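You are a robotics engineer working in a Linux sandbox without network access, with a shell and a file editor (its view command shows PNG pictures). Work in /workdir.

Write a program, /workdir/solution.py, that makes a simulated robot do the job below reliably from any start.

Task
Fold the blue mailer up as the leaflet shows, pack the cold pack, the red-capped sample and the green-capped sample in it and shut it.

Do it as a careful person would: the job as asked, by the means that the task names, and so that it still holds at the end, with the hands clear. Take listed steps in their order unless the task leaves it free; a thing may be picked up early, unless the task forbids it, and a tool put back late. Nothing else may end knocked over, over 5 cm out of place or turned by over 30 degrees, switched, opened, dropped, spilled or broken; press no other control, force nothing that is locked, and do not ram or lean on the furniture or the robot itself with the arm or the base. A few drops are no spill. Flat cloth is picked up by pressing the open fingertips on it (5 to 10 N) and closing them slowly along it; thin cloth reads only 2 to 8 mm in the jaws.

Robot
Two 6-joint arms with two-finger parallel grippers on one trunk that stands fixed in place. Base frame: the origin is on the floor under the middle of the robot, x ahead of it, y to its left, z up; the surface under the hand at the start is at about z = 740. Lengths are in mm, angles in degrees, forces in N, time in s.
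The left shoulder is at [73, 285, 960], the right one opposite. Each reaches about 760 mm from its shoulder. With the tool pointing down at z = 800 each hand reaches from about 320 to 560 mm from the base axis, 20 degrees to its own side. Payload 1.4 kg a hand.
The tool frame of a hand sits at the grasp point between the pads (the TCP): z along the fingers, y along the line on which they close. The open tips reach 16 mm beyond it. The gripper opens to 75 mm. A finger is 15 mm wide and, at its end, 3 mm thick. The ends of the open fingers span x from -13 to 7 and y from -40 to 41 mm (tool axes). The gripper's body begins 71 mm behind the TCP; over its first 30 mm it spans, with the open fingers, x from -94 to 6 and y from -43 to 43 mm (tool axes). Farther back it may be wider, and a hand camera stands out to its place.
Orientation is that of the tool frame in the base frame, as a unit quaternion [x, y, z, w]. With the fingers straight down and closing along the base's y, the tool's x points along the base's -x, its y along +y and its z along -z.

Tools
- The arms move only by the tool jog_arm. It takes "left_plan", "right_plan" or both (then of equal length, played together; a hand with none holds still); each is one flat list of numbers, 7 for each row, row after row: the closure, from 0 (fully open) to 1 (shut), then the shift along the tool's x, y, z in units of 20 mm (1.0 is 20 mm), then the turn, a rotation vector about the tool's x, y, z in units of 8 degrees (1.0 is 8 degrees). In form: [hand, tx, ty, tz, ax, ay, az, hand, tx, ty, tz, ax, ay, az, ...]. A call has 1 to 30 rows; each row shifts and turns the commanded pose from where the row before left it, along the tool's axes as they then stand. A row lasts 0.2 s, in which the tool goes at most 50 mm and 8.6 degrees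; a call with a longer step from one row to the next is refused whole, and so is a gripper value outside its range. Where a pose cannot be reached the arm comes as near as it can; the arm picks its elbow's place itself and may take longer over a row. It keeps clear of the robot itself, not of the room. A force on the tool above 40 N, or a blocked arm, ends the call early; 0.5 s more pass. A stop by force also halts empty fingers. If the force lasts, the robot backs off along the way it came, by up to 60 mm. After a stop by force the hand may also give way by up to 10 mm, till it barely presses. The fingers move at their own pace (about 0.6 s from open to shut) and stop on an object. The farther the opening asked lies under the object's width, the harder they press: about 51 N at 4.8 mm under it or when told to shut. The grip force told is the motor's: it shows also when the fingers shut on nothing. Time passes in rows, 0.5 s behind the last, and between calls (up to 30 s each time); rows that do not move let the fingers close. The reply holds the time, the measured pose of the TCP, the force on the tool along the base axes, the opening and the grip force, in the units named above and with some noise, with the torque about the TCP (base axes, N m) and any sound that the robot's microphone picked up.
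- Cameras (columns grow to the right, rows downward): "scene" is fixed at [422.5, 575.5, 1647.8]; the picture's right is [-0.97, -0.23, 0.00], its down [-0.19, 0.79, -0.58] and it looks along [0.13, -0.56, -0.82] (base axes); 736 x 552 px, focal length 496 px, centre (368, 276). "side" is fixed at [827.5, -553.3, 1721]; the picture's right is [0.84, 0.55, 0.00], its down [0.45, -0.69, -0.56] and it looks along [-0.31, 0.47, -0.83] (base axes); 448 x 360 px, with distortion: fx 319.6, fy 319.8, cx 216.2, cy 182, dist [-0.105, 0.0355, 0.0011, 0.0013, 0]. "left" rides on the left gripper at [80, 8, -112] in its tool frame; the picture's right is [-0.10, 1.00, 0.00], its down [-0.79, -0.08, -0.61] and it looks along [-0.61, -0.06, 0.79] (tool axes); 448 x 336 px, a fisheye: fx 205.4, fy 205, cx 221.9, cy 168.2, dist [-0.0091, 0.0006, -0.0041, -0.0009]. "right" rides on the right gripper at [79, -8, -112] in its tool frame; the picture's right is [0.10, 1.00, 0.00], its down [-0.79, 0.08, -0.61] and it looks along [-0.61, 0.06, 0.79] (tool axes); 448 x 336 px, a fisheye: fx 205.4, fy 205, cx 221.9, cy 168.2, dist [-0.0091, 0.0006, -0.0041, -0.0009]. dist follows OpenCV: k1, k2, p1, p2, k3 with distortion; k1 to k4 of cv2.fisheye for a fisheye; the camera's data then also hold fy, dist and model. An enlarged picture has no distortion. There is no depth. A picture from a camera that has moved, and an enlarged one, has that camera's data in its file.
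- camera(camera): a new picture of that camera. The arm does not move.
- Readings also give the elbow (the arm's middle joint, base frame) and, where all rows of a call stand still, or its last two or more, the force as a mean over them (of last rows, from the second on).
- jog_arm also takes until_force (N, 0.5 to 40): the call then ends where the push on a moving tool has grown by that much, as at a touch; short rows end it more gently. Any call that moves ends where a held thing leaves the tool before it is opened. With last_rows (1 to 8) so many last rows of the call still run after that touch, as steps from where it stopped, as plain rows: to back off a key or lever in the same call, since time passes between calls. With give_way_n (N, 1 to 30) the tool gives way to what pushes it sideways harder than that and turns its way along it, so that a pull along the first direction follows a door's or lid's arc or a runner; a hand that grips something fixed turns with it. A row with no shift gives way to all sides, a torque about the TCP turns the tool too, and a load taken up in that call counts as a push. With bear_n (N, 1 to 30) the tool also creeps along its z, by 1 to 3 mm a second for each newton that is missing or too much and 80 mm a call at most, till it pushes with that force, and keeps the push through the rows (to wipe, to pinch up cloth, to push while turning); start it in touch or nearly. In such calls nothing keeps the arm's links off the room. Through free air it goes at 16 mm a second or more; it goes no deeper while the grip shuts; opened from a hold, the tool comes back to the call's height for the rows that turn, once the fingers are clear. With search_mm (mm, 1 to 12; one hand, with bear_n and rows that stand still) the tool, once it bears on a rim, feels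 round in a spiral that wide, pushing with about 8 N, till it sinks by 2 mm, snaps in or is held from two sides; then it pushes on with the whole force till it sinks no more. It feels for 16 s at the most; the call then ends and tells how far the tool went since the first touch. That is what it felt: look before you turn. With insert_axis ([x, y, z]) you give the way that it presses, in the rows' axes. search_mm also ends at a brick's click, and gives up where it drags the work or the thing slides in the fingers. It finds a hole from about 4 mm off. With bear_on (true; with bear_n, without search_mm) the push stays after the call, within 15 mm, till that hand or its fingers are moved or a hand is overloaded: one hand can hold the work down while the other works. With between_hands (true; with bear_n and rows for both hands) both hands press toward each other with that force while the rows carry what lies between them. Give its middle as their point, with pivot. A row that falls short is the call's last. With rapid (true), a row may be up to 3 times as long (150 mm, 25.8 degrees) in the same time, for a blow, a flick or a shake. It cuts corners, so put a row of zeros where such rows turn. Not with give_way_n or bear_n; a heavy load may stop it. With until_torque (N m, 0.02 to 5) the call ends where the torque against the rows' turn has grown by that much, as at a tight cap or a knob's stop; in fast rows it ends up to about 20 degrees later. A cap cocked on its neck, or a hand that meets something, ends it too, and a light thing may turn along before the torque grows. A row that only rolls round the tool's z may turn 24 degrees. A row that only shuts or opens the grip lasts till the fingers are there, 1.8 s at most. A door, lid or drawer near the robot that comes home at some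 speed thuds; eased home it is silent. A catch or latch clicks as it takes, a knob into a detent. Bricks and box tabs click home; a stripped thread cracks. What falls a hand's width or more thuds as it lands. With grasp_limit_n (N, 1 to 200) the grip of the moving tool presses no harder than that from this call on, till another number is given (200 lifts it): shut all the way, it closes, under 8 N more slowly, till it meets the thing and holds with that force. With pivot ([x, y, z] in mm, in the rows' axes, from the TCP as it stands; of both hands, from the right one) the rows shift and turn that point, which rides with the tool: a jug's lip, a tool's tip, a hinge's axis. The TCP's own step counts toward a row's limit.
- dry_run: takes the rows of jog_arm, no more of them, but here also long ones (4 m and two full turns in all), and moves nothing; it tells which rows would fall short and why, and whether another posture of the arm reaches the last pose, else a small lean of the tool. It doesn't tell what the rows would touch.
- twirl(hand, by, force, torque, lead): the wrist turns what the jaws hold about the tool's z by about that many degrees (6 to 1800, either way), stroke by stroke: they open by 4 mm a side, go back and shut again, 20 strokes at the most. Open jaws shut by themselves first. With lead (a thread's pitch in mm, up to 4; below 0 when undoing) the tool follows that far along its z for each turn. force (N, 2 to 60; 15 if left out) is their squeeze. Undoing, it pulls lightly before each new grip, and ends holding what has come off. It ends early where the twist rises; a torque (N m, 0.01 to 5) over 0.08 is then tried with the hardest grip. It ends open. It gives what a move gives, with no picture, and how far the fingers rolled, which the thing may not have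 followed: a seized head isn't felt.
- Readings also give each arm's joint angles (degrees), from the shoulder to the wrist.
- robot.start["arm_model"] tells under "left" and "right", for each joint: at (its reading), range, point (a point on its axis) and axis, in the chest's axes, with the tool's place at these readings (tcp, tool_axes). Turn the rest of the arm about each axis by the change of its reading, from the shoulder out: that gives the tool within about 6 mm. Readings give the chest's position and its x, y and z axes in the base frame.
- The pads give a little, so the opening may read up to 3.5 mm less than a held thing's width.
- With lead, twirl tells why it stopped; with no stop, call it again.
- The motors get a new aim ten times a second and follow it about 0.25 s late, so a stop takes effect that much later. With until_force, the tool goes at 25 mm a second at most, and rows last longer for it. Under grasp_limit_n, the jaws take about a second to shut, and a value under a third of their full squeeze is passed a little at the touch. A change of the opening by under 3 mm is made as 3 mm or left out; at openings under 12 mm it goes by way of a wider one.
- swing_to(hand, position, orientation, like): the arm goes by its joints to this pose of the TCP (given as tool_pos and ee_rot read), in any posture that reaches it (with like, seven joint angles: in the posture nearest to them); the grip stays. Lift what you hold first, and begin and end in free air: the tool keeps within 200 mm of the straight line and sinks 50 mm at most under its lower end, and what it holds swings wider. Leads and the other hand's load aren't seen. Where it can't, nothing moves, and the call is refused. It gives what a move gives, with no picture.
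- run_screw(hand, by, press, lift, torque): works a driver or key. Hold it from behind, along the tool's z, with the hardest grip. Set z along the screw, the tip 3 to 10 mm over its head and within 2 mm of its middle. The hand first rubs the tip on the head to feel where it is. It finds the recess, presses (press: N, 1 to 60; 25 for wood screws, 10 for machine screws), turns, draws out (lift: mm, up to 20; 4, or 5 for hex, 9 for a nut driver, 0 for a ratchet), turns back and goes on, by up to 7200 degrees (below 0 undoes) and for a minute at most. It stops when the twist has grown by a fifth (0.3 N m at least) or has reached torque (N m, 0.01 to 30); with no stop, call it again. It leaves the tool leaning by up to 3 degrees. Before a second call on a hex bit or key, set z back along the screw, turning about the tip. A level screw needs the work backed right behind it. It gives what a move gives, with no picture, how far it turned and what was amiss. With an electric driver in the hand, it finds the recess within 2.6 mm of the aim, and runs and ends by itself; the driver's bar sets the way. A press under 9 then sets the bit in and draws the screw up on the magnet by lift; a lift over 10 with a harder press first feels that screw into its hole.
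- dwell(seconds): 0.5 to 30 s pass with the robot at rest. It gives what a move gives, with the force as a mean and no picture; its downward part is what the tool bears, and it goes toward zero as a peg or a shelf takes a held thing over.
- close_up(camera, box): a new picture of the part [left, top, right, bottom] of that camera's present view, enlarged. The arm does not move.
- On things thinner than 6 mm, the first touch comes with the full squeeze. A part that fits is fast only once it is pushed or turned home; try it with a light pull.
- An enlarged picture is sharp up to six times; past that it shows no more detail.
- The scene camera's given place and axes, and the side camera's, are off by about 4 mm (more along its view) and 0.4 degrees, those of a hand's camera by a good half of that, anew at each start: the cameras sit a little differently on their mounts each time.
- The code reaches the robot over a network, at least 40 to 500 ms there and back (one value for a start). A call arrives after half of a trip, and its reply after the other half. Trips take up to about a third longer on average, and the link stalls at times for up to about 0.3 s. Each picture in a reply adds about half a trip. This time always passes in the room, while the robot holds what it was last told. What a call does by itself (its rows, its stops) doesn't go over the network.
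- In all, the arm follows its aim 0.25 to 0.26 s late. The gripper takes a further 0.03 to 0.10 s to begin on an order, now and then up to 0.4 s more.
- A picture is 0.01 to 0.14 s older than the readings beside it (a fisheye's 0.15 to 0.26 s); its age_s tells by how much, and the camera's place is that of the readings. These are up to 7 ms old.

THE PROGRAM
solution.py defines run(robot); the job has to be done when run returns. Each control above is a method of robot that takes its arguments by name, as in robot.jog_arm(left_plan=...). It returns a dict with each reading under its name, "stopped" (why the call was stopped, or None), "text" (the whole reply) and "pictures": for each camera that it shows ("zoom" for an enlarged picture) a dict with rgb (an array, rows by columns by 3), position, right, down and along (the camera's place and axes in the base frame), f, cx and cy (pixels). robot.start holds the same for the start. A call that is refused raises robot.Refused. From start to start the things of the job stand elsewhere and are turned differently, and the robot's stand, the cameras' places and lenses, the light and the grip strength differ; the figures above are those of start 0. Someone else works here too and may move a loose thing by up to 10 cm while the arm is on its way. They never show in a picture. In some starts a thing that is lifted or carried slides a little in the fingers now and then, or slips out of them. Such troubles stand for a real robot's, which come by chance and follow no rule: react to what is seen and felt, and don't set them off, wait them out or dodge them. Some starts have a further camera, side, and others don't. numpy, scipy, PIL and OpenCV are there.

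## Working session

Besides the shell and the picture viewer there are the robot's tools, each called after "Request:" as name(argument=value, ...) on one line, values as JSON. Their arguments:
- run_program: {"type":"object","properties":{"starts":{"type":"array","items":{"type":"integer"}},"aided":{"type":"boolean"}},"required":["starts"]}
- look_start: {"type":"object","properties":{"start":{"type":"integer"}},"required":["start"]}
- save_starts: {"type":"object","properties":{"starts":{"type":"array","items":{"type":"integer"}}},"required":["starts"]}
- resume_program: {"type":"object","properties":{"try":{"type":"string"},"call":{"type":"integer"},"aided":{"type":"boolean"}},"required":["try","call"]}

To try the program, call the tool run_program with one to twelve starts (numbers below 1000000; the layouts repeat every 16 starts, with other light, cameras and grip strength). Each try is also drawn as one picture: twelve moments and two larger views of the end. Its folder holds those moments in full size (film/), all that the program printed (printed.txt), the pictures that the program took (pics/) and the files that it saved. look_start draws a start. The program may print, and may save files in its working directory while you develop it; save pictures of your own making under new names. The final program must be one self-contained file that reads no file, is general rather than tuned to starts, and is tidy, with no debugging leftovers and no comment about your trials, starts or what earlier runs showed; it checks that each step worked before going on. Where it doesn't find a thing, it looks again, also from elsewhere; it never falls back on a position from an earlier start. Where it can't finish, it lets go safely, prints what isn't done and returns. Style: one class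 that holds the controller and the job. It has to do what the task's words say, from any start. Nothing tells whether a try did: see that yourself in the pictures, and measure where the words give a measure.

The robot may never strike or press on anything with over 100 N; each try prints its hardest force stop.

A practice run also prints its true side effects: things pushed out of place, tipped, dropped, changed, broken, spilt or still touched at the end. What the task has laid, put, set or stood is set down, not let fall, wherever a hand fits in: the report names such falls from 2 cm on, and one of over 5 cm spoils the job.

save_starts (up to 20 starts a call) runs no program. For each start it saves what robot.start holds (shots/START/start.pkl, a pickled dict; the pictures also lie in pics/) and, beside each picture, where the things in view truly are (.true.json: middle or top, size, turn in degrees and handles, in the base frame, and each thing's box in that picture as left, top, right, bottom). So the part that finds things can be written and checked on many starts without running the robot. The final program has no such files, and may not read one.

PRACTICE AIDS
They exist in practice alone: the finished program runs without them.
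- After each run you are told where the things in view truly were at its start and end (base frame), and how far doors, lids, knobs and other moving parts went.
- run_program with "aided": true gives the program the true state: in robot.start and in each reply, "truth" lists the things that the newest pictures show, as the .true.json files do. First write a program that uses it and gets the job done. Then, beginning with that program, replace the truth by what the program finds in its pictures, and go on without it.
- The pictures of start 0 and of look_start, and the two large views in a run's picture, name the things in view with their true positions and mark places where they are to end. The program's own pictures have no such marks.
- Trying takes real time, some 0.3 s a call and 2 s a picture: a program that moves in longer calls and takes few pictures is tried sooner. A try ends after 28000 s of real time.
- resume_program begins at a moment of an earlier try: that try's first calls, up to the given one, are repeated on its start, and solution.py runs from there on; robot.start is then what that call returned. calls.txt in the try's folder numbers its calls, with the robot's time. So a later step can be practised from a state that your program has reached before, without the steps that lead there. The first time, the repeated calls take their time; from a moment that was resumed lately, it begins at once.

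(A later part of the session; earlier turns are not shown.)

```bash
cd /workdir && cat src/c_eyes.py src/e_pack.py
```

```text
    # Seeing the mailer

    def camera_pose(self, hand, tip, axes, errors=None):
        e, (place, frame) = self.errors[hand] if errors is None else errors, self.mount[hand]
        return tip + apply(axes, place + e[12:15]), axes @ turn(e[15:18]) @ frame

    def view(self, hand):
        """A picture from a hand's camera, with its true pose, its blue parts, and the parts that the arms leave free."""
        picture = self.robot.camera(camera=hand)["pictures"][hand]
        eye, frame = self.camera_pose(hand, *self.pose(hand))
        colour = cv2.GaussianBlur(picture["rgb"].astype(np.float32), (0, 0), .6)
        free = np.zeros(colour.shape[:2], np.float32)
        cv2.circle(free, (round(picture["cx"]), round(picture["cy"])), round(picture["f"] * 1.04), 1, -1)
        for arm in HANDS:
            (middles,), radii = self.balls(arm, [Aim(*self.pose(arm), self.opening(arm))], arm != hand)
            seen = (middles - eye) @ frame
            sizes = picture["f"] * (radii + (4 if arm == hand else 7)) / norm(seen, axis=1)
            for pixel, size in zip(project(picture, seen)[seen[:, 2] > 15], sizes[seen[:, 2] > 15]):
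                cv2.circle(free, tuple(pixel.round().astype(int).tolist()), round(size), 0, -1)
        blueness = np.log((colour[..., 2] + 5) / (colour[..., 0] + 5))
        return dict(lens=picture, eye=eye, frame=frame, colour=colour, red=colour[..., 0].copy(), free=free,
                    blue=np.clip((blueness - .12) / .25, 0, 1), slack=1 + norm(self.goal[hand].wrench[:3]) / 4)

    def showing(self, view, folds):
        """The rim points that a view should show: which, where on the card, at what pixels, facing which way in the
        picture, and whether as a pale cut edge before other card rather than as the outline against the table."""
        turns, shifts = folded(folds)
        eye, frame = (view["eye"] - self.centre) @ self.axes, self.axes.T @ view["frame"]
        R = turns[RIM_PANEL]
        point, out, normal = apply(R, RIM_POINT) + shifts[RIM_PANEL], apply(R, RIM_OUT), R[..., 2]
        distance, ray = norm(point - eye, axis=1), unit(point - eye)
        across = unit(np.cross(np.cross(out, normal), ray))
        across *= np.sign(dot(across, out))[:, None]
        lift, step = 1.5 * np.sign(dot(normal, across)), across * (4 * distance / view["lens"]["f"])[:, None]
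        corner = point + normal * lift[:, None]
        own, inside, outside = (first_hit(eye, p, turns, shifts) for p in (point - 2 * out, corner - 3 * across - step, corner + step))
        line = np.isfinite(outside)
        shown = (own > 1 - 2.5 / distance) & np.isfinite(inside) & (~line | RIM_CUT & (dot(out, ray) < -.3))
        lift[line] = 0
        pixel, along, beyond = (project(view["lens"], (point + normal * lift[:, None] + way - eye) @ frame)
                                for way in (0, np.cross(out, normal), across))
        facing = unit((along - pixel)[:, ::-1] * (1, -1))
        facing *= np.sign(dot(facing, beyond - pixel))[:, None]
        shown &= sample(view["free"], pixel[None])[0] > .9
        return RIM_PANEL[shown], (RIM_POINT + UP * lift[:, None])[shown], pixel[shown], facing[shown], line[shown]

    @staticmethod
    def strengths(view, pixel, facing, line, width):
        """How strongly the picture shows each expected rim at offsets across it, and these offsets."""
        offsets = np.arange(-width - 4, width + 4.1, .5)
        if not len(pixel):
            return np.zeros((0, len(offsets) - 16)), offsets[8:-8]
        strip = pixel[:, None] + offsets[:, None] * facing[:, None]
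        red, blue, free = (sample(view[name], strip) for name in ("red", "blue", "free"))

        def moved(values, pixels):
            return values[:, 8 + int(2 * pixels):len(offsets) - 8 + int(2 * pixels)]

        step = (moved(red, .5) - moved(red, -.5)) / (moved(red, 3) + 10) * (1 - moved(blue, 3))
        step *= moved(red, 3) > 1.5 * moved(red, -4)
        ridge = (moved(red, 0) - np.maximum(moved(red, -3), moved(red, 3))) / (moved(red, 0) + 10) * moved(blue, 4) * .6
        return np.where(line[:, None], ridge, step) * moved(blue, -4) * moved(free, 0), offsets[8:-8]

    def support(self, views, folds, width=1.5):
        """How many rim points the views bear out, and how many they should show; crowded points count for less."""
        found = expected = 0
        for view in views:
            _, _, pixel, facing, line = self.showing(view, folds)
            strength = self.strengths(view, pixel, facing, line, width)[0].max(1)
            weight = 1 / np.exp(-(norm(pixel[:, None] - pixel, axis=2) / 3) ** 2).sum(1)
            found, expected = found + weight @ np.clip(strength / .12, 0, 1), expected + weight.sum()
        return found, expected

    def fit(self, views, widths, spread, roam=15):
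        """Fit the box's place, the folds named in spread, and each camera's small errors to the rims in the views."""
        names, count = list(spread), 3 + len(spread)
        scale = np.r_[roam, roam, roam / 3, [spread[name] for name in names],
                      *(view["slack"] * vec(1, 1, 1, .25, .25, .25) for view in views)]
        x, start = np.zeros(len(scale)), (self.centre, self.yaw, dict(self.folds), [(v["eye"], v["frame"]) for v in views])

        def assume(values):
            self.centre, self.yaw = start[0] + (*values[:2], 0), start[1] + values[2]
            self.folds = {**start[2], **{name: start[2][name] + values[3 + i] for i, name in enumerate(names)}}
            for view, (eye, frame), error in zip(views, start[3], values[count:].reshape(-1, 6)):
                view["eye"], view["frame"] = eye + error[:3], turn(error[3:]) @ frame

        def misses(values):
            assume(values)
            turns, shifts = folded(self.folds)
            parts = []
            for view, (panel, point, target, facing) in zip(views, matches):
                place = self.centre + (apply(turns[panel], point) + shifts[panel]) @ self.axes.T
                parts.append(dot(target - project(view["lens"], (place - view["eye"]) @ view["frame"]), facing))
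            return np.concatenate(parts)

        for width in widths:
            matches = []
            for view in views:
                panel, point, pixel, facing, line = self.showing(view, self.folds)
                strength, offsets = self.strengths(view, pixel, facing, line, width)
                peak = offsets[np.argmax(strength * (1 - .4 * abs(offsets) / width), 1)]
                weight = np.maximum(strength, 1e-6) ** 2 * (abs(offsets - peak[:, None]) < 1.6)
                target, good = pixel + facing * (weight @ offsets / weight.sum(1))[:, None], strength.max(1) > .07
                matches.append((panel[good], point[good], target[good], facing[good]))
            miss = misses(x)
            slopes = np.array([(miss - misses(x + nudge)) / .02 for nudge in np.eye(len(x)) * .02]).T
            for _ in range(3):
                miss = misses(x)
                weighted = slopes.T / (1 + (miss / (.3 + width / 4)) ** 2) ** 2 / (1 + width / 4)
                x = x + np.linalg.solve(weighted @ slopes + np.diag(scale ** -2.), weighted @ miss - x / scale ** 2)
            assume(x)

    def search(self, views, reach, turning):
        """Put the box where, within a reach and a turn of where it was, the most of it falls on blue in the views."""
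        turns, shifts = folded(self.folds)
        card = (apply(turns[FACE_PANEL], FACE_POINT) + shifts[FACE_PANEL])[::9]
        for reach, turning in ((reach, turning), (reach / 7, turning / 3)):
            steps = np.linspace(-reach, reach, 21)
            centres, best = self.centre + np.array([(x, y, 0) for x in steps for y in steps]), (-np.inf,)
            for yaw in self.yaw + np.linspace(-turning, turning, 9):
                places = centres[:, None] + card @ about(Z, yaw).T
                score = sum(sample((view["blue"] - .6) * view["free"], project(view["lens"], (places - view["eye"]) @ view["frame"]))
                            for view in views).sum(1)
                best = max(best, (score.max(), tuple(centres[score.argmax()]), yaw))
            self.centre, self.yaw = vec(*best[1]), best[2]

    def track(self, views, ranges):
        """Fit the box to views, trying each fold in ranges over its range; tells what share of the rims then agree."""
        def agreement(name, angle):
            found, expected = self.support(views, {**self.folds, name: angle}, 2)
            return found - .45 * expected - .04 * abs(angle - ranges[name][1])

        self.fit(views, (12, 6, 3), {})
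        for widths in ((5, 3), (3, 2)):
            for name, (least, _, most) in ranges.items():
                self.folds[name] = max([self.folds[name], *range(round(least), round(most) + 1, 3)], key=partial(agreement, name))
            self.fit(views, widths, {name: 6 if name in ranges else 2 for name, angle in self.folds.items() if angle or name in ranges})
        found, expected = self.support(views, self.folds)
        return found / (expected + 6)

    def look(self, ranges=None):
        """Find the box's place and folds anew with both hands' cameras; search for it if it is not where it was."""
        views, known, fits = [self.view(hand) for hand in HANDS], (self.centre, self.yaw, self.folds), []
        for reach in (0, 30, 70, 140):
            self.centre, self.yaw, self.folds = *known[:2], dict(known[2])
            if reach:
                self.search(views, reach, reach / 4)
            share = self.track([dict(view) for view in views], ranges or {})
            fits.append((share - .04 * bool(reach), (self.centre, self.yaw, self.folds)))
            if share > .72:
                break
        share, (self.centre, self.yaw, self.folds) = max(fits + [(.4, known)], key=itemgetter(0))
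        if share <= .4:
            raise RuntimeError("the mailer does not look as it should")

    def approach(self, hand, make):
        """Travel to an aim that depends on the box's place, and follow the box if it has been moved meanwhile."""
        for _ in range(3):
            centre = self.centre
            self.travel(hand, make())
            self.look()
            if norm(self.centre - centre) < 8:
                return

    def calibrate(self):
        """Find the flat blank, and learn each arm's errors and friction from views of it in many postures."""
        self.search([self.view(hand) for hand in HANDS], 220, 24)
        for hand in sorted(HANDS, key=lambda hand: -abs(self.goal[hand].tip[1])):
            self.park(hand)
        views, lags = {hand: [] for hand in HANDS}, {hand: [] for hand in HANDS}
        for hand in HANDS:
            side = SIDE[hand]
            for x, y, z, rise, roll, pitch in POSTURES:
                def posture(more):
                    return [self.at((x + more, y * side, z), side_tool(side, rise, roll, pitch + more / 2), 75)]

                aim, = posture(self.easiest(hand, posture, range(0, 80, 16)))
                if self.room(hand, aim) < 5:
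                    continue
                self.travel(hand, aim)
                lags[hand].append((self.slip[hand], inverse(hand, *self.command[hand])[0] - self.angles(hand)))
                view = {**self.view(hand), "slack": 20}
                self.fit([view], (30, 30, 22, 14, 8, 4, 3, 3)[3 * (len(views[hand]) > 3):], {}, roam=.01)
                found, expected = self.support([view], self.folds)
                if found > max(40, .55 * expected):
                    views[hand].append((self.angles(hand), self.slip[hand], (view["eye"] - self.centre) @ self.axes,
                                        self.axes.T @ view["frame"]))
                    if len(views[hand]) in (1, 4):
                        self.learn_errors(views)
            self.park(hand)
            if len(views[hand]) < 7 or self.learn_errors(views) > 2.5:
                self.errors = {hand: USUAL_ERRORS.copy() for hand in HANDS}
                return
            slips, lag = map(np.array, zip(*lags[hand]))
            for joint, usual in enumerate(USUAL_FRICTION):
                terms = np.r_[np.c_[slips[:, joint], np.ones(len(slips))], np.eye(2)]
                self.friction[hand][joint], self.droop[hand][joint] = np.linalg.lstsq(terms, np.r_[lag[:, joint], usual, 0], rcond=None)[0]
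        self.calibrated = True

    def learn_errors(self, views):
        """Fit both arms' errors and the blank's place to the cameras' poses as seen from the blank."""
        data = {hand: tuple(map(np.array, zip(*found))) for hand, found in views.items() if found}

        def misses(x):
            axes, parts = about(Z, x[2]), [(x[3:].reshape(2, -1) - USUAL_ERRORS) / ERROR_SPREAD]
            for hand, errors in zip(HANDS, x[3:].reshape(2, -1)):
                if hand in data:
                    q, slip, eyes, frames = data[hand]
                    eye, frame = self.camera_pose(hand, *self.model(hand, q, slip, errors), errors)
                    swing = turn_of(axes @ frames @ frame.transpose(0, 2, 1))
                    shift = eyes @ axes.T + (*x[:2], TABLE) - eye + np.cross(np.radians(swing), frame[..., 2] * 150)
                    parts += [shift / .6, swing / .15]
            return np.concatenate([part.ravel() for part in parts])

        x = least_squares(misses, np.r_[self.centre[:2], self.yaw, *self.errors.values()], loss="soft_l1", f_scale=2,
                          x_scale=np.r_[5, 5, 1, ERROR_SPREAD, ERROR_SPREAD], ftol=1e-5, max_nfev=40).x
        self.centre, self.yaw, self.errors = vec(*x[:2], TABLE), x[2], dict(zip(HANDS, x[3:].reshape(2, -1)))
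        for hand in HANDS:
            self.goal[hand] = Aim(*self.model(hand, self.wanted[hand], np.zeros(6)), self.goal[hand].gap)
        return np.sqrt(np.mean(misses(x)[2 * len(USUAL_ERRORS):] ** 2))


    # Packing

    @staticmethod
    def match(view, name, middle, reach, boxed=False):
        """How well a view shows a thing within a reach of a place, and the thing's middle and yaw there. The view is
        mapped at three heights, since the thing's outline holds at all of them."""
        steps = np.arange(-reach - 60, reach + 61, 2.)
        grid = np.concatenate(np.stack(np.broadcast_arrays(steps, steps[:, None], vec(5, 11, 17)[:, None, None]), -1)) + middle
        pixels = project(view["lens"], (grid - view["eye"]) @ view["frame"])
        free, light = sample(view["free"], pixels), np.log(sample(view["colour"], pixels) + 5)
        bare = (free > .9) & (sample(view["blue"], pixels) < .1)
        if bare.sum() < 1500:
            return 0, middle, 0
        red, green, blue = (light - np.median(light[bare], 0)).transpose(2, 0, 1)
        card = np.float32((blue - red > .5) & (blue - green > .15) & (red < -.3))
        usable = free * (1 - cv2.morphologyEx(card, cv2.MORPH_OPEN, np.ones((4, 4) if name == PACK else (1, 1))))
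        odd = np.min(np.split(np.clip(np.maximum(blue - red, abs(green - red) * 1.3) / .2, boxed, 1) * usable, 3), 0)
        ink = {PACK: blue - (red + green) / 2 - .2, RED: red - green - .08, GREEN: green - np.maximum(red, blue - .2) - .08}[name]
        ink = np.min(np.split(np.clip(ink / .2, 0, 1) * usable, 3)[2 if name == PACK else 1:], 0)

        def placed(yaw):
            shape, mark = stencils(name, yaw)
            scores = np.sqrt(np.maximum(cv2.matchTemplate(odd, shape, cv2.TM_CCORR), 0)
                             * np.sqrt(np.clip(cv2.matchTemplate(ink, mark, cv2.TM_CCORR) / .55, 0, 1)))
            _, score, _, (column, row) = cv2.minMaxLoc(scores)
            return score, vec(middle[0] + steps[column + 30], middle[1] + steps[row + 30], middle[2]), yaw

        yaw = max(map(placed, range(0, 360, 12)), key=itemgetter(0))[2]
        return max(map(placed, range(yaw - 10, yaw + 11, 2)), key=itemgetter(0))

    def find(self, name):
        """Look for a thing on the table: where it was last seen, else beside the mailer, from several places."""
        hand = CARRIER[name]
        spots = [self.centre + self.axes @ vec(x, y * SIDE[hand], 0) for x, y in ((20, 370), (-20, 230), (150, 330), (40, 480), (0, 0))]
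        for spot in ([self.things[name][0]] if name in self.things else []) + spots:
            viewpoint = self.eased(hand, Aim(spot + (25, 0, 140 + 60 * (norm(spot - self.centre) < 200)), DOWN, 75))
            if self.room(hand, viewpoint) > 2:
                self.travel(hand, viewpoint)
                score, *place = self.match(self.view(hand), name, spot, 170)
                if score > SEEN:
                    self.things[name] = place
                    return
        raise RuntimeError(f"the {name} is not found")

    def survey(self):
        self.until(lambda: self.calibrated, self.calibrate, "the cameras do not agree on the flat mailer")
        for name in SIZES:
            self.find(name)

    def pick(self, name):
        """Take a thing by its long sides, after a last look from just above it. Where the trunk is in the way of the
        carrying posture, the thing is only turned on the spot."""
        hand, width = CARRIER[name], SIZES[name][1]

        def grasp(way, height, gap=0):
            Q = about(Z, way[0])
            return Aim(self.things[name][0] + Q @ GRIP + UP * height, Q @ about(Y, -way[1]) @ DOWN, gap)

        def best_way():
            ways = [(self.things[name][1] + more, pitch) for more in (0, 180) for pitch in (CARRY_PITCH, 0, -12, -24)]
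            rooms = [self.room(hand, grasp(way, 0), grasp(way, 50)) for way in ways]
            return max(zip(ways, rooms), key=lambda pair: (pair[1] > 4 and pair[0][1] == CARRY_PITCH, pair[1]))[0]

        self.find(name)
        for _ in range(3):
            self.travel(hand, grasp(best_way(), 50, 75))
            score, centre, yaw = self.match(self.view(hand), name, self.things[name][0], 110)
            if score < SEEN:
                return
            moved, self.things[name] = norm(centre - self.things[name][0]), (centre, yaw)
            if moved < 12:
                break
        way, gap = best_way(), min(75, width + 20)
        self.travel(hand, grasp(way, 30, gap), 100)
        self.go(hand, 40, grasp(way, 0, gap))
        self.go(hand, 40, grasp(way, 0), grip=20)
        self.wait(.6)
        if abs(self.opening(hand) - width) < 6 and way[1] == CARRY_PITCH:
            self.load = name
            return self.go(hand, 80, grasp(way, 36))
        if abs(self.opening(hand) - width) < 6:
            across = max((90, 270), key=lambda heading: self.room(hand, grasp((heading, way[1]), 0), grasp((heading, CARRY_PITCH), 0)))
            self.go(hand, 60, grasp(way, 3), *self.leg(hand, grasp(way, 3), grasp((across, way[1]), 3)), grasp((across, way[1]), 0))
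        self.let_go(hand, gap)

    def put(self, name, y, tilt):
        """Carry the held thing low to the box, over its wall and down onto its floor, and let go of it there."""
        hand, width = CARRIER[name], SIZES[name][1]

        def holding(y, height, lean=0, gap=0):
            Q = about(X, lean)
            return self.at(vec(4, y, 3 + height + width / 2 * abs(Q[2, 1])) + Q @ GRIP, Q @ about(Y, -CARRY_PITCH) @ DOWN, gap)

        beside, over = 165 * SIDE[hand], y * .65
        for speed, aims in ((120, self.leg(hand, self.goal[hand], holding(beside, 36))), (120, [holding(beside, 92)]),
                            (120, [holding(over, 92)]), (80, [holding(over, 26)]), (40, [holding(y, 20, tilt), holding(y, 0, tilt)])):
            if abs(self.opening(hand) - width) > 6:
                self.load = None
                return
            self.go(hand, speed, *aims)
        gap = self.opening(hand) + 5
        self.go(hand, 40, holding(y, 0, tilt, gap))
        self.wait(.5)
        self.load, self.things[name] = None, (self.centre + self.axes @ vec(4, y, 3), self.yaw)
        self.go(hand, 60, holding(y - tilt * .3, 20, tilt, gap))
        self.go(hand, 150, holding(over, 50, 0, gap), holding(over, 100, 0, gap))

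    def in_box(self, name):
        """Where across the box a thing lies in it, as seen from above; None if it is not there."""
        hand = CARRIER[name]
        self.travel(hand, self.eased(hand, self.at((-10, 95 * SIDE[hand], 105), side_tool(SIDE[hand], 65, 55, 10))))
        score, centre, _ = self.match(self.view(hand), name, self.centre + 3 * UP, 70, True)
        x, y, _ = (centre - self.centre) @ self.axes
        return y if score > SEEN and abs(x) < 20 and abs(y) < 66 else None

    def pack(self):
        """Lay the three things side by side, the outer ones first."""
        def stow(name):
            self.park(OTHER[CARRIER[name]])
            self.look()
            self.pick(name)
            if self.load:
                y = {PACK: 54, RED: -57}.get(name) or (self.packed[PACK] - 26 + self.packed[RED] + 23) / 2
                self.put(name, y, {PACK: 12, RED: -12, GREEN: 0}[name])
                self.packed[name] = self.in_box(name)

        for name in SIZES:
            self.until(lambda: self.packed.get(name) is not None, partial(stow, name), f"the {name} does not get into the box", 5)
        self.park(HANDS[0])
        self.inspect(HANDS[1], {"lid": (-9, 0, 9)})
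```

```bash
cd /workdir && cat src/d_fold.py
```

```text
    # Folding the tray

    @staticmethod
    def until(done, act, failure, tries=3):
        """Act until a check passes, a few times at the most."""
        for _ in range(tries):
            if not done():
                act()
        if not done():
            raise RuntimeError(failure)

    def inspect(self, hand, ranges):
        """Take a hand away and look at the folds that it worked on, each given as least, expected and most."""
        self.folds.update({name: expected for name, (_, expected, _) in ranges.items()})
        self.park(hand)
        self.look(ranges)

    def pressing(self, hand, x, y, force, rise=70, roll=0):
        """Aims that bring shut fingertips down on flat card: above it, touching, and pressing; y is toward the hand."""
        def aims(pitch):
            R = side_tool(SIDE[hand], rise, roll, pitch)
            place = vec(x, y * SIDE[hand], 3 + extent(R, UP))
            return self.at(place + 14 * UP, R), self.at(place, R), self.at(place, R, force=-force * UP)

        return aims(self.easiest(hand, aims, range(0, 48, 8)))

    def hold(self, hand, *spot):
        """Hold the box down with one hand, leaving the other one free."""
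        if norm(self.goal[hand].tip - self.pressing(hand, *spot)[1].tip) > 6:
            self.park(OTHER[hand])
            self.approach(hand, lambda: self.pressing(hand, *spot)[0])
            self.go(hand, 30, *self.pressing(hand, *spot))

    def slide(self):
        """Draw the flat blank to where both hands reach all of it, as far as the things beside it leave room."""
        blank, (x, y) = RIM_POINT[RIM_CUT], self.centre[:2]
        things = np.concatenate([centre + footprint(name) @ about(Z, yaw).T for name, (centre, yaw) in self.things.items()])

        def cost(place):
            ways = [place * t + self.centre * (1 - t) + blank @ about(Z, self.yaw * (1 - t)).T for t in (1, .5)]
            squeeze = max(0, 14 - cKDTree(things).query(np.concatenate(ways))[0].min())
            return norm(abs(place[:2]) - WORK_PLACE) + 20 * squeeze + .3 * abs(place[1] - y)

        place = min((vec(x + dx, y + dy, TABLE) for dx in range(-46, 67, 7) for dy in range(-60, 61, 10)), key=cost)

        def draw():
            for hand in HANDS:
                self.travel(hand, self.pressing(hand, 0, 135, 8)[0])
            down = {hand: self.pressing(hand, 0, 135, 8)[1:] for hand in HANDS}
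            self.move(30, down)
            self.centre, self.yaw = place, 0.0
            paths = {}
            for hand in HANDS:
                start, end = down[hand][1], self.pressing(hand, 0, 135, 8)[2]
                pull = start.wrench + np.r_[4 * unit(end.tip - start.tip), 0, 0, 0]
                paths[hand] = start._replace(wrench=pull), end._replace(wrench=pull), end
            self.move(40, paths)
            self.park(HANDS[0])
            self.inspect(HANDS[1], {})

        self.look()
        self.until(lambda: norm(self.centre - place) < 14 and abs(self.yaw) < 3.5, draw, "the blank does not slide")
        self.near, self.far = HANDS[::1 if self.centre[1] > 0 else -1]

    def hook(self, hand, hinge, way, length, stiffness, rest, angles, tilts=(30, 8), leans=range(0, 40, 8), grab=2):
        """Aims for one open finger at a flap's free edge: by distance and height from its crease, and by fold angle."""
        hinge, way = vec(*hinge, 0), vec(*way, 0)
        camera = -AHEAD if way[1] else LEFT * SIDE[hand]

        def spot(out, up, push=0, lift=0, gap=55, tilt=tilts[1]):
            R = turn(np.cross(UP, camera) * lean) @ tool(-UP * cos(tilt) - way * sin(tilt), camera)
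            return self.at(hinge + way * out + UP * (up + 5.75 * abs(R[2, 0]) + .3), R, gap, UP * lift - way * push,
                           finger=np.sign(R[:, 1] @ way))

        def under(angle, load=1, gap=None, out=0):
            c, s, tilt = cos(angle), sin(angle), np.interp(angle, (35, 82), tilts)
            push, slant = load * np.interp(angle, (0, 40, 80), (grab, grab * .75, 0)), max(angle, 90 - tilt)
            lift, depth = load * crease(stiffness, angle, rest) / (length - np.interp(angle, (80, 95), (0, 13))), min(16, length * s)
            return spot(length * c + 1.5 * s - depth * cos(slant) + out, length * s + 1.5 - 1.5 * c - depth * sin(slant),
                        push * c + lift * s, lift * c - push * s, np.interp(angle, (60, 90), (55, 32)) if gap is None else gap, tilt)

        for lean in leans:
            if self.room(hand, spot(length + 10, 90), *map(under, angles)) > 12:
                break
        return spot, under

    def pry(self, hand, hinge, length, stiffness, now, top, first=45):
        """Stand up a flap at the hand's side: bend it off the table by friction on its edge, then get under it."""
        way = LEFT * SIDE[hand]
        spot, under = self.hook(hand, hinge, way[:2], length, stiffness, 0, (10, 45, 90, top))
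        self.travel(hand, spot(length + 10, 14))
        if now < 14:
            self.go(hand, 30, spot(length + 6, 0), spot(length + 6, 0, 0, -3))
            self.braced(hand, 20, spot(length, 0, 4, -3), spot(length, 0, 8, -3))
            radius = length + (self.pose(hand)[0] - self.goal[hand].tip) @ self.axes @ way

            def arc(angle, push=7):
                return spot(radius * cos(angle), radius * sin(angle), push * cos(.65 * angle), -push * sin(.65 * angle))

            self.braced(hand, 35, *map(arc, range(0, first + 1, 5)))
            self.braced(hand, 60, arc(first, 0), spot(length + 8, length * .7), spot(length + 10, 10, tilt=30))
        self.braced(hand, 30, spot(length + 8, 0, tilt=30), spot(length + 8, 0, 0, -2, tilt=30), spot(length - 7, 0, 2, -2, tilt=30))
        self.braced(hand, 35, *map(under, range(12, 83, 7)))
        return under

    def overfold(self, hand, under, way, start, top):
        """Push a flap far past upright and hold it there, so that it springs back to upright."""
        self.braced(hand, 40, *map(under, [*np.arange(start, top, 6), top]))
        self.press_to(hand, under(top), UP * cos(top) - way * sin(top))
        self.wait(6)
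        self.braced(hand, 60, *(under(angle, max(0, (angle - 88) / (top - 88)), 32) for angle in np.linspace(top, 72, 10)))

    def start_front(self):
        """Bend the front wall off the table by the near ear."""
        hand, side = self.near, SIDE[self.near]
        ear = "front ear", side

        def on_ear(pitch, angle, gap=0, load=1):
            Q, shift = lie(ear, {"front": angle, ear: 82})
            normal, place, along = Q[:, 2] * -side, shift + Q @ vec(-98, 143 * side, 0), vec(sin(pitch - angle), 0, -cos(pitch - angle))
            along -= normal * (along @ normal)
            R, arm = tool(along, np.cross(normal, along)), (place - (-61.5, 0, 1.5)) * (1, 0, 1)
            return self.at(place + R[:, 2] * 6, R, gap, load * np.cross(LEFT, arm) / (arm @ arm) * (15 + angle))

        self.hold(self.far, -40, 45, 18)
        self.pry(hand, (-82, 95 * side), 57.4, .93, self.folds[ear], 82)
        holding = partial(on_ear, self.easiest(hand, lambda pitch: (on_ear(pitch, 0), on_ear(pitch, 45)), range(24, 2, -2)))
        self.go(hand, 40, holding(0, 30, 0))
        if self.pinch(hand, holding(0, 0, 0), 20):
            self.go(hand, 30, *map(holding, range(0, 46, 3)))
            self.wait(3)
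            self.go(hand, 40, holding(35), holding(25, 0, 0))
        self.let_go(hand, 30)
        self.inspect(hand, {"front": (0, 23, 42), ear: (0, 47, 75)})

    def flatten_ear(self):
        """Press the near front ear back, since a bent ear would jam the wall."""
        hand, ear = self.near, ("front ear", SIDE[self.near])

        def on_ear(angle, clear=0):
            Q, shift = lie(ear, {"front": self.folds["front"], ear: angle})
            return self.at(shift + Q @ vec(-95, 140 * SIDE[hand], 1.5 + clear) + 1.5 * UP, DOWN, 0, Q[:, 2] * (0 if clear else -.6))

        start = self.folds[ear]
        self.travel(hand, on_ear(start, 14))
        self.go(hand, 50, *map(on_ear, np.linspace(start, -4, 6)))
        self.wait(8)
        self.go(hand, 60, on_ear(25, 14))
        self.inspect(hand, {"front": (0, 17, 35), ear: (-6, 11, 45)})

    def push_front(self, hand, top):
        """Push the front wall from outside: far over, to crease it, or just upright, where its crease then holds it."""
        now, creased = self.folds["front"], top < 100
        _, under = self.hook(hand, (-61.5, -24 * SIDE[hand]), (-1, 0), 73, 3 if creased else 8.5, 76 if creased else now,
                             (now, 90, top), (4, 2), (30,), 0 if creased else 2.5)
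        self.travel(hand, under(now - 8 * creased, 0, out=12))
        if creased:
            self.go(hand, 40, *map(under, (70, 80, top, 80, 70)))
        else:
            self.overfold(hand, under, -AHEAD, now, top)
        ears = {("front ear", side): (-15, -3, 15) for side in (1, -1) if not creased}
        self.inspect(hand, {"front": (12, 84, 100), **ears})

    def raise_front(self):
        def push():
            self.hold(self.far, 20, 84, 15, 58, 10)
            self.push_front(self.near, 147)

        self.until(lambda: self.folds["front"] > 12, self.start_front, "the front wall does not come off the table", 4)
        self.until(lambda: self.folds["front ear", SIDE[self.near]] < 18, self.flatten_ear, "the front ear stays bent")
        self.until(lambda: self.folds["front"] > 74, push, "the front wall does not stay up")

    def fold_front_ear(self, hand):
        ear, side = ("front ear", SIDE[hand]), SIDE[hand]
        R = side_tool(side, 90, roll=40, pitch=8)

        def on_ear(angle, clear=0):
            Q, shift = lie(ear, {"front": self.folds["front"], ear: angle})
            push = 0 if clear else np.interp(angle, (0, 90, 170), (.12, .8, 1.35))
            return self.at(shift + Q @ vec(-99.5, 139 * side, -1.5 - clear - extent(R, Q[:, 2])), R, 0, Q[:, 2] * push)

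        def push():
            self.hold(OTHER[hand], 10, 70, 15, 62, 5)
            self.travel(hand, on_ear(self.folds[ear], 16))
            self.go(hand, 50, *map(on_ear, np.linspace(self.folds[ear], 160, 20)))
            self.press_to(hand, on_ear(160), self.axes.T @ unit(on_ear(160).wrench[:3]))
            self.wait(6)
            self.go(hand, 60, *(on_ear(angle, 2) for angle in np.linspace(160, 70, 10)))
            self.inspect(hand, {"front": (58, 70, 94), ear: (0, 90, 112)})

        self.until(lambda: self.folds[ear] > 80, push, "a front ear does not stay folded")

    def fold_back_ear(self, hand):
        ear, side = ("back ear", SIDE[hand]), SIDE[hand]

        def flip():
            self.hold(OTHER[hand], 78, 58, 15, 77)
            self.overfold(hand, self.pry(hand, (84, 95 * side), 57.4, .93, self.folds[ear], 155), LEFT * side, 82, 155)
            self.inspect(hand, {ear: (0, 91, 112)})

        self.until(lambda: self.folds[ear] > 76, flip, "a back ear does not stay folded", 4)

    def raise_side(self, hand):
        """Take a side strip by its end and crease the outer wall, so that the strip stands off the table."""
        side = SIDE[hand]
        outer, top, inner = (("outer", side), ("top", side), ("inner", side))

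        def lift():
            self.hold(OTHER[hand], 0, 10, 16, 82)
            end = self.pry(hand, (0, 175 * side), 75, 2.5, self.folds[top] + self.folds[inner], 82, 55)(82, 1, 0)
            pitch = np.degrees(np.arcsin(self.axes[:, 0] @ end.axes[:, 2]))

            def on_end(angle, rise, load=1):
                Q, shift = lie(inner, {outer: angle, top: (rise - angle) / 2, inner: (rise - angle) / 2})
                return self.at(shift + Q @ vec(0, 235 * side, 0), side_tool(side, rise, pitch=pitch), 0,
                               vec(0, -side * sin(angle), cos(angle)) * load * crease(5, angle) / 73)

            if self.pinch(hand, end):
                self.go(hand, 50, *(on_end(angle, np.interp(angle, (0, 45, 85), (82, 68, 78))) for angle in range(15, 86, 5)))
                self.wait(2)
                self.go(hand, 60, on_end(65, 66, .5), on_end(46, 58, 0))
            self.let_go(hand, 30)
            self.inspect(hand, {outer: (0, 41, 60), inner: (-10, 13, 50)})

        self.until(lambda: self.folds[outer] > 25, lift, "a side wall does not come off the table", 4)

    def fold_ears(self):
        self.fold_front_ear(self.near)
        self.fold_front_ear(self.far)
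        self.fold_back_ear(self.far)
        self.fold_back_ear(self.near)

    def raise_sides(self):
        def nudge():
            self.hold(self.near, 20, 58, 12, 73)
            self.push_front(self.far, 90)

        self.raise_side(self.far)
        self.until(lambda: self.folds["front"] > 80, nudge, "the front wall leans outward")
        self.raise_side(self.near)

    def take_back_ear(self, hand, up, deep, pitches):
        """Pinch a back ear at a height up the back wall and a depth from it."""
        def aims(pitch):
            Q, shift = lie("back", self.folds)
            R, place = side_tool(SIDE[hand], 90, pitch=pitch), shift + Q @ vec(61.5 + up, 95 * SIDE[hand], deep)
            return self.at(place - R[:, 2] * 45, R, 44), self.at(place, R, 44), self.at(place, R)

        above, astride, shut = aims(self.easiest(hand, aims, pitches))
        self.travel(hand, above)
        self.go(hand, 80, astride)
        if not self.pinch(hand, shut, 200):
            raise RuntimeError("a back ear is missed")

    def bearing(self, hand, angle, by=0, load=1):
        """The aim of a hand on a back ear, turned on with the wall, that holds the wall at an angle and the floor down."""
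        hinge, Q, weight = self.centre + self.axes @ vec(61.5, 60 * SIDE[hand], 1.5), turn(-self.axes[:, 1] * by), -5 * UP
        tip = hinge + Q @ (self.goal[hand].tip - hinge)
        torque = np.cross(hinge - tip, weight) - self.axes[:, 1] * crease(8, angle)
        return Aim(tip, Q @ self.goal[hand].axes, 0, load * np.r_[weight, torque])

    def raise_back(self):
        """Raise the back wall by its ears, hand over hand; the near hand goes on holding it."""
        def turn_to(angle):
            now = self.folds["back"]
            self.go(self.near, 40, *(self.bearing(self.near, a, a - now) for a in np.linspace(now, angle, 9)))
            self.folds["back"] = angle
            self.look({"back": (angle - 24, angle, angle + 9), "lid": (-15, -3, 9)})

        def pass_to(hand, *grip):
            angle, other = self.folds["back"], OTHER[hand]
            self.take_back_ear(hand, *grip)
            self.move(40, {hand: [self.bearing(hand, angle)], other: [self.bearing(other, angle, load=0)]})
            self.let_go(other, 44)

        self.park(self.far)
        self.take_back_ear(self.near, 40, 32, (4, 8, 12))
        turn_to(50)
        pass_to(self.far, 38, 36, (16, 22, 28, 34))
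        self.look({"back": (30, self.folds["back"], 60)})
        pass_to(self.near, 52, 28, (10, 14))
        self.park(self.far)
        self.until(lambda: 86 < self.folds["back"] < 91, lambda: turn_to(88), "the back wall does not stand upright", 5)

    def roll(self, hand):
        """Roll a side strip over the ears with one finger while the other backs it, and press its tabs into the slots."""
        side = SIDE[hand]
        outer, top, inner = (("outer", side), ("top", side), ("inner", side))
        start, bent, upright = self.folds[outer], self.folds[top] + self.folds[inner], side_tool(side, 90, pitch=35)

        def on_inner(angle, curl, radius, clear=0):
            Q, shift = lie(inner, {outer: angle, top: curl / 2, inner: curl / 2})
            place = shift + Q @ vec(10, (178 + radius) * side, -2.5 - clear)
            tilt = np.interp(angle + curl, (60, 110, 180, 225, 270), (50, 48, 28, 15, 0))
            gap = np.clip((100.3 - side * place[1]) / cos(tilt) + max(0, 90 - curl) / 2, 0, 68) if angle >= 90 else 30
            force = Q[:, 2] * ((crease(5, angle, start - 8) + 40) / (radius + 73) if curl <= 30 else 170 / (radius + 6.7 * cos(curl / 2)))
            force[1] = -side * max(-side * force[1], 2) if curl > 70 else force[1]
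            return self.at(place, about(X, -side * tilt) @ upright, gap, force * (clear == 0), finger=-side)

        def astride(height, gap, press=0):
            return self.at((10, (100.3 - max(gap, 11) / 2) * side, height), upright, gap, -press * UP,
                           np.cross(upright @ (6, 0, -80), -press * UP))

        def latch():
            for gap in (26, 14):
                self.go(hand, 30, astride(10, gap), grip=200)
            for press in (20, 26, 31):
                for gap in (13, 7, 12):
                    self.go(hand, 30, astride(14, gap, press))
                self.wait(3)
            self.go(hand, 30, astride(14, 12))

        self.travel(hand, on_inner(start, bent, 40, 14))
        self.braced(hand, 50, *(on_inner(a, np.interp(a, (start, 90), (bent, 30)), 40) for a in np.linspace(start, 90, 8)))
        self.braced(hand, 30, *between(on_inner, (90, 30, 40), (90, 90, 48), (90, 136, 52), (90, 150, 62)))
        self.go(hand, 30, astride(10, 40))
        self.sounds = ""
        self.folds.update({outer: 90, top: 90, inner: 90})
        self.until(lambda: "click" in self.sounds, latch, "an inner wall does not click into its slots")

    def roll_sides(self):
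        self.roll(self.far)
        self.go(self.far, 30, self.shifted(self.far), grip=25)
        self.let_go(self.near, 44)
        self.inspect(self.near, {"back": (78, 87, 93)})
        self.roll(self.near)
        for hand in HANDS:
            self.let_go(hand, 30, 110)
        self.park(self.far)
        self.inspect(self.near, {"back": (84, 89, 93), "front": (84, 89, 93)})
```

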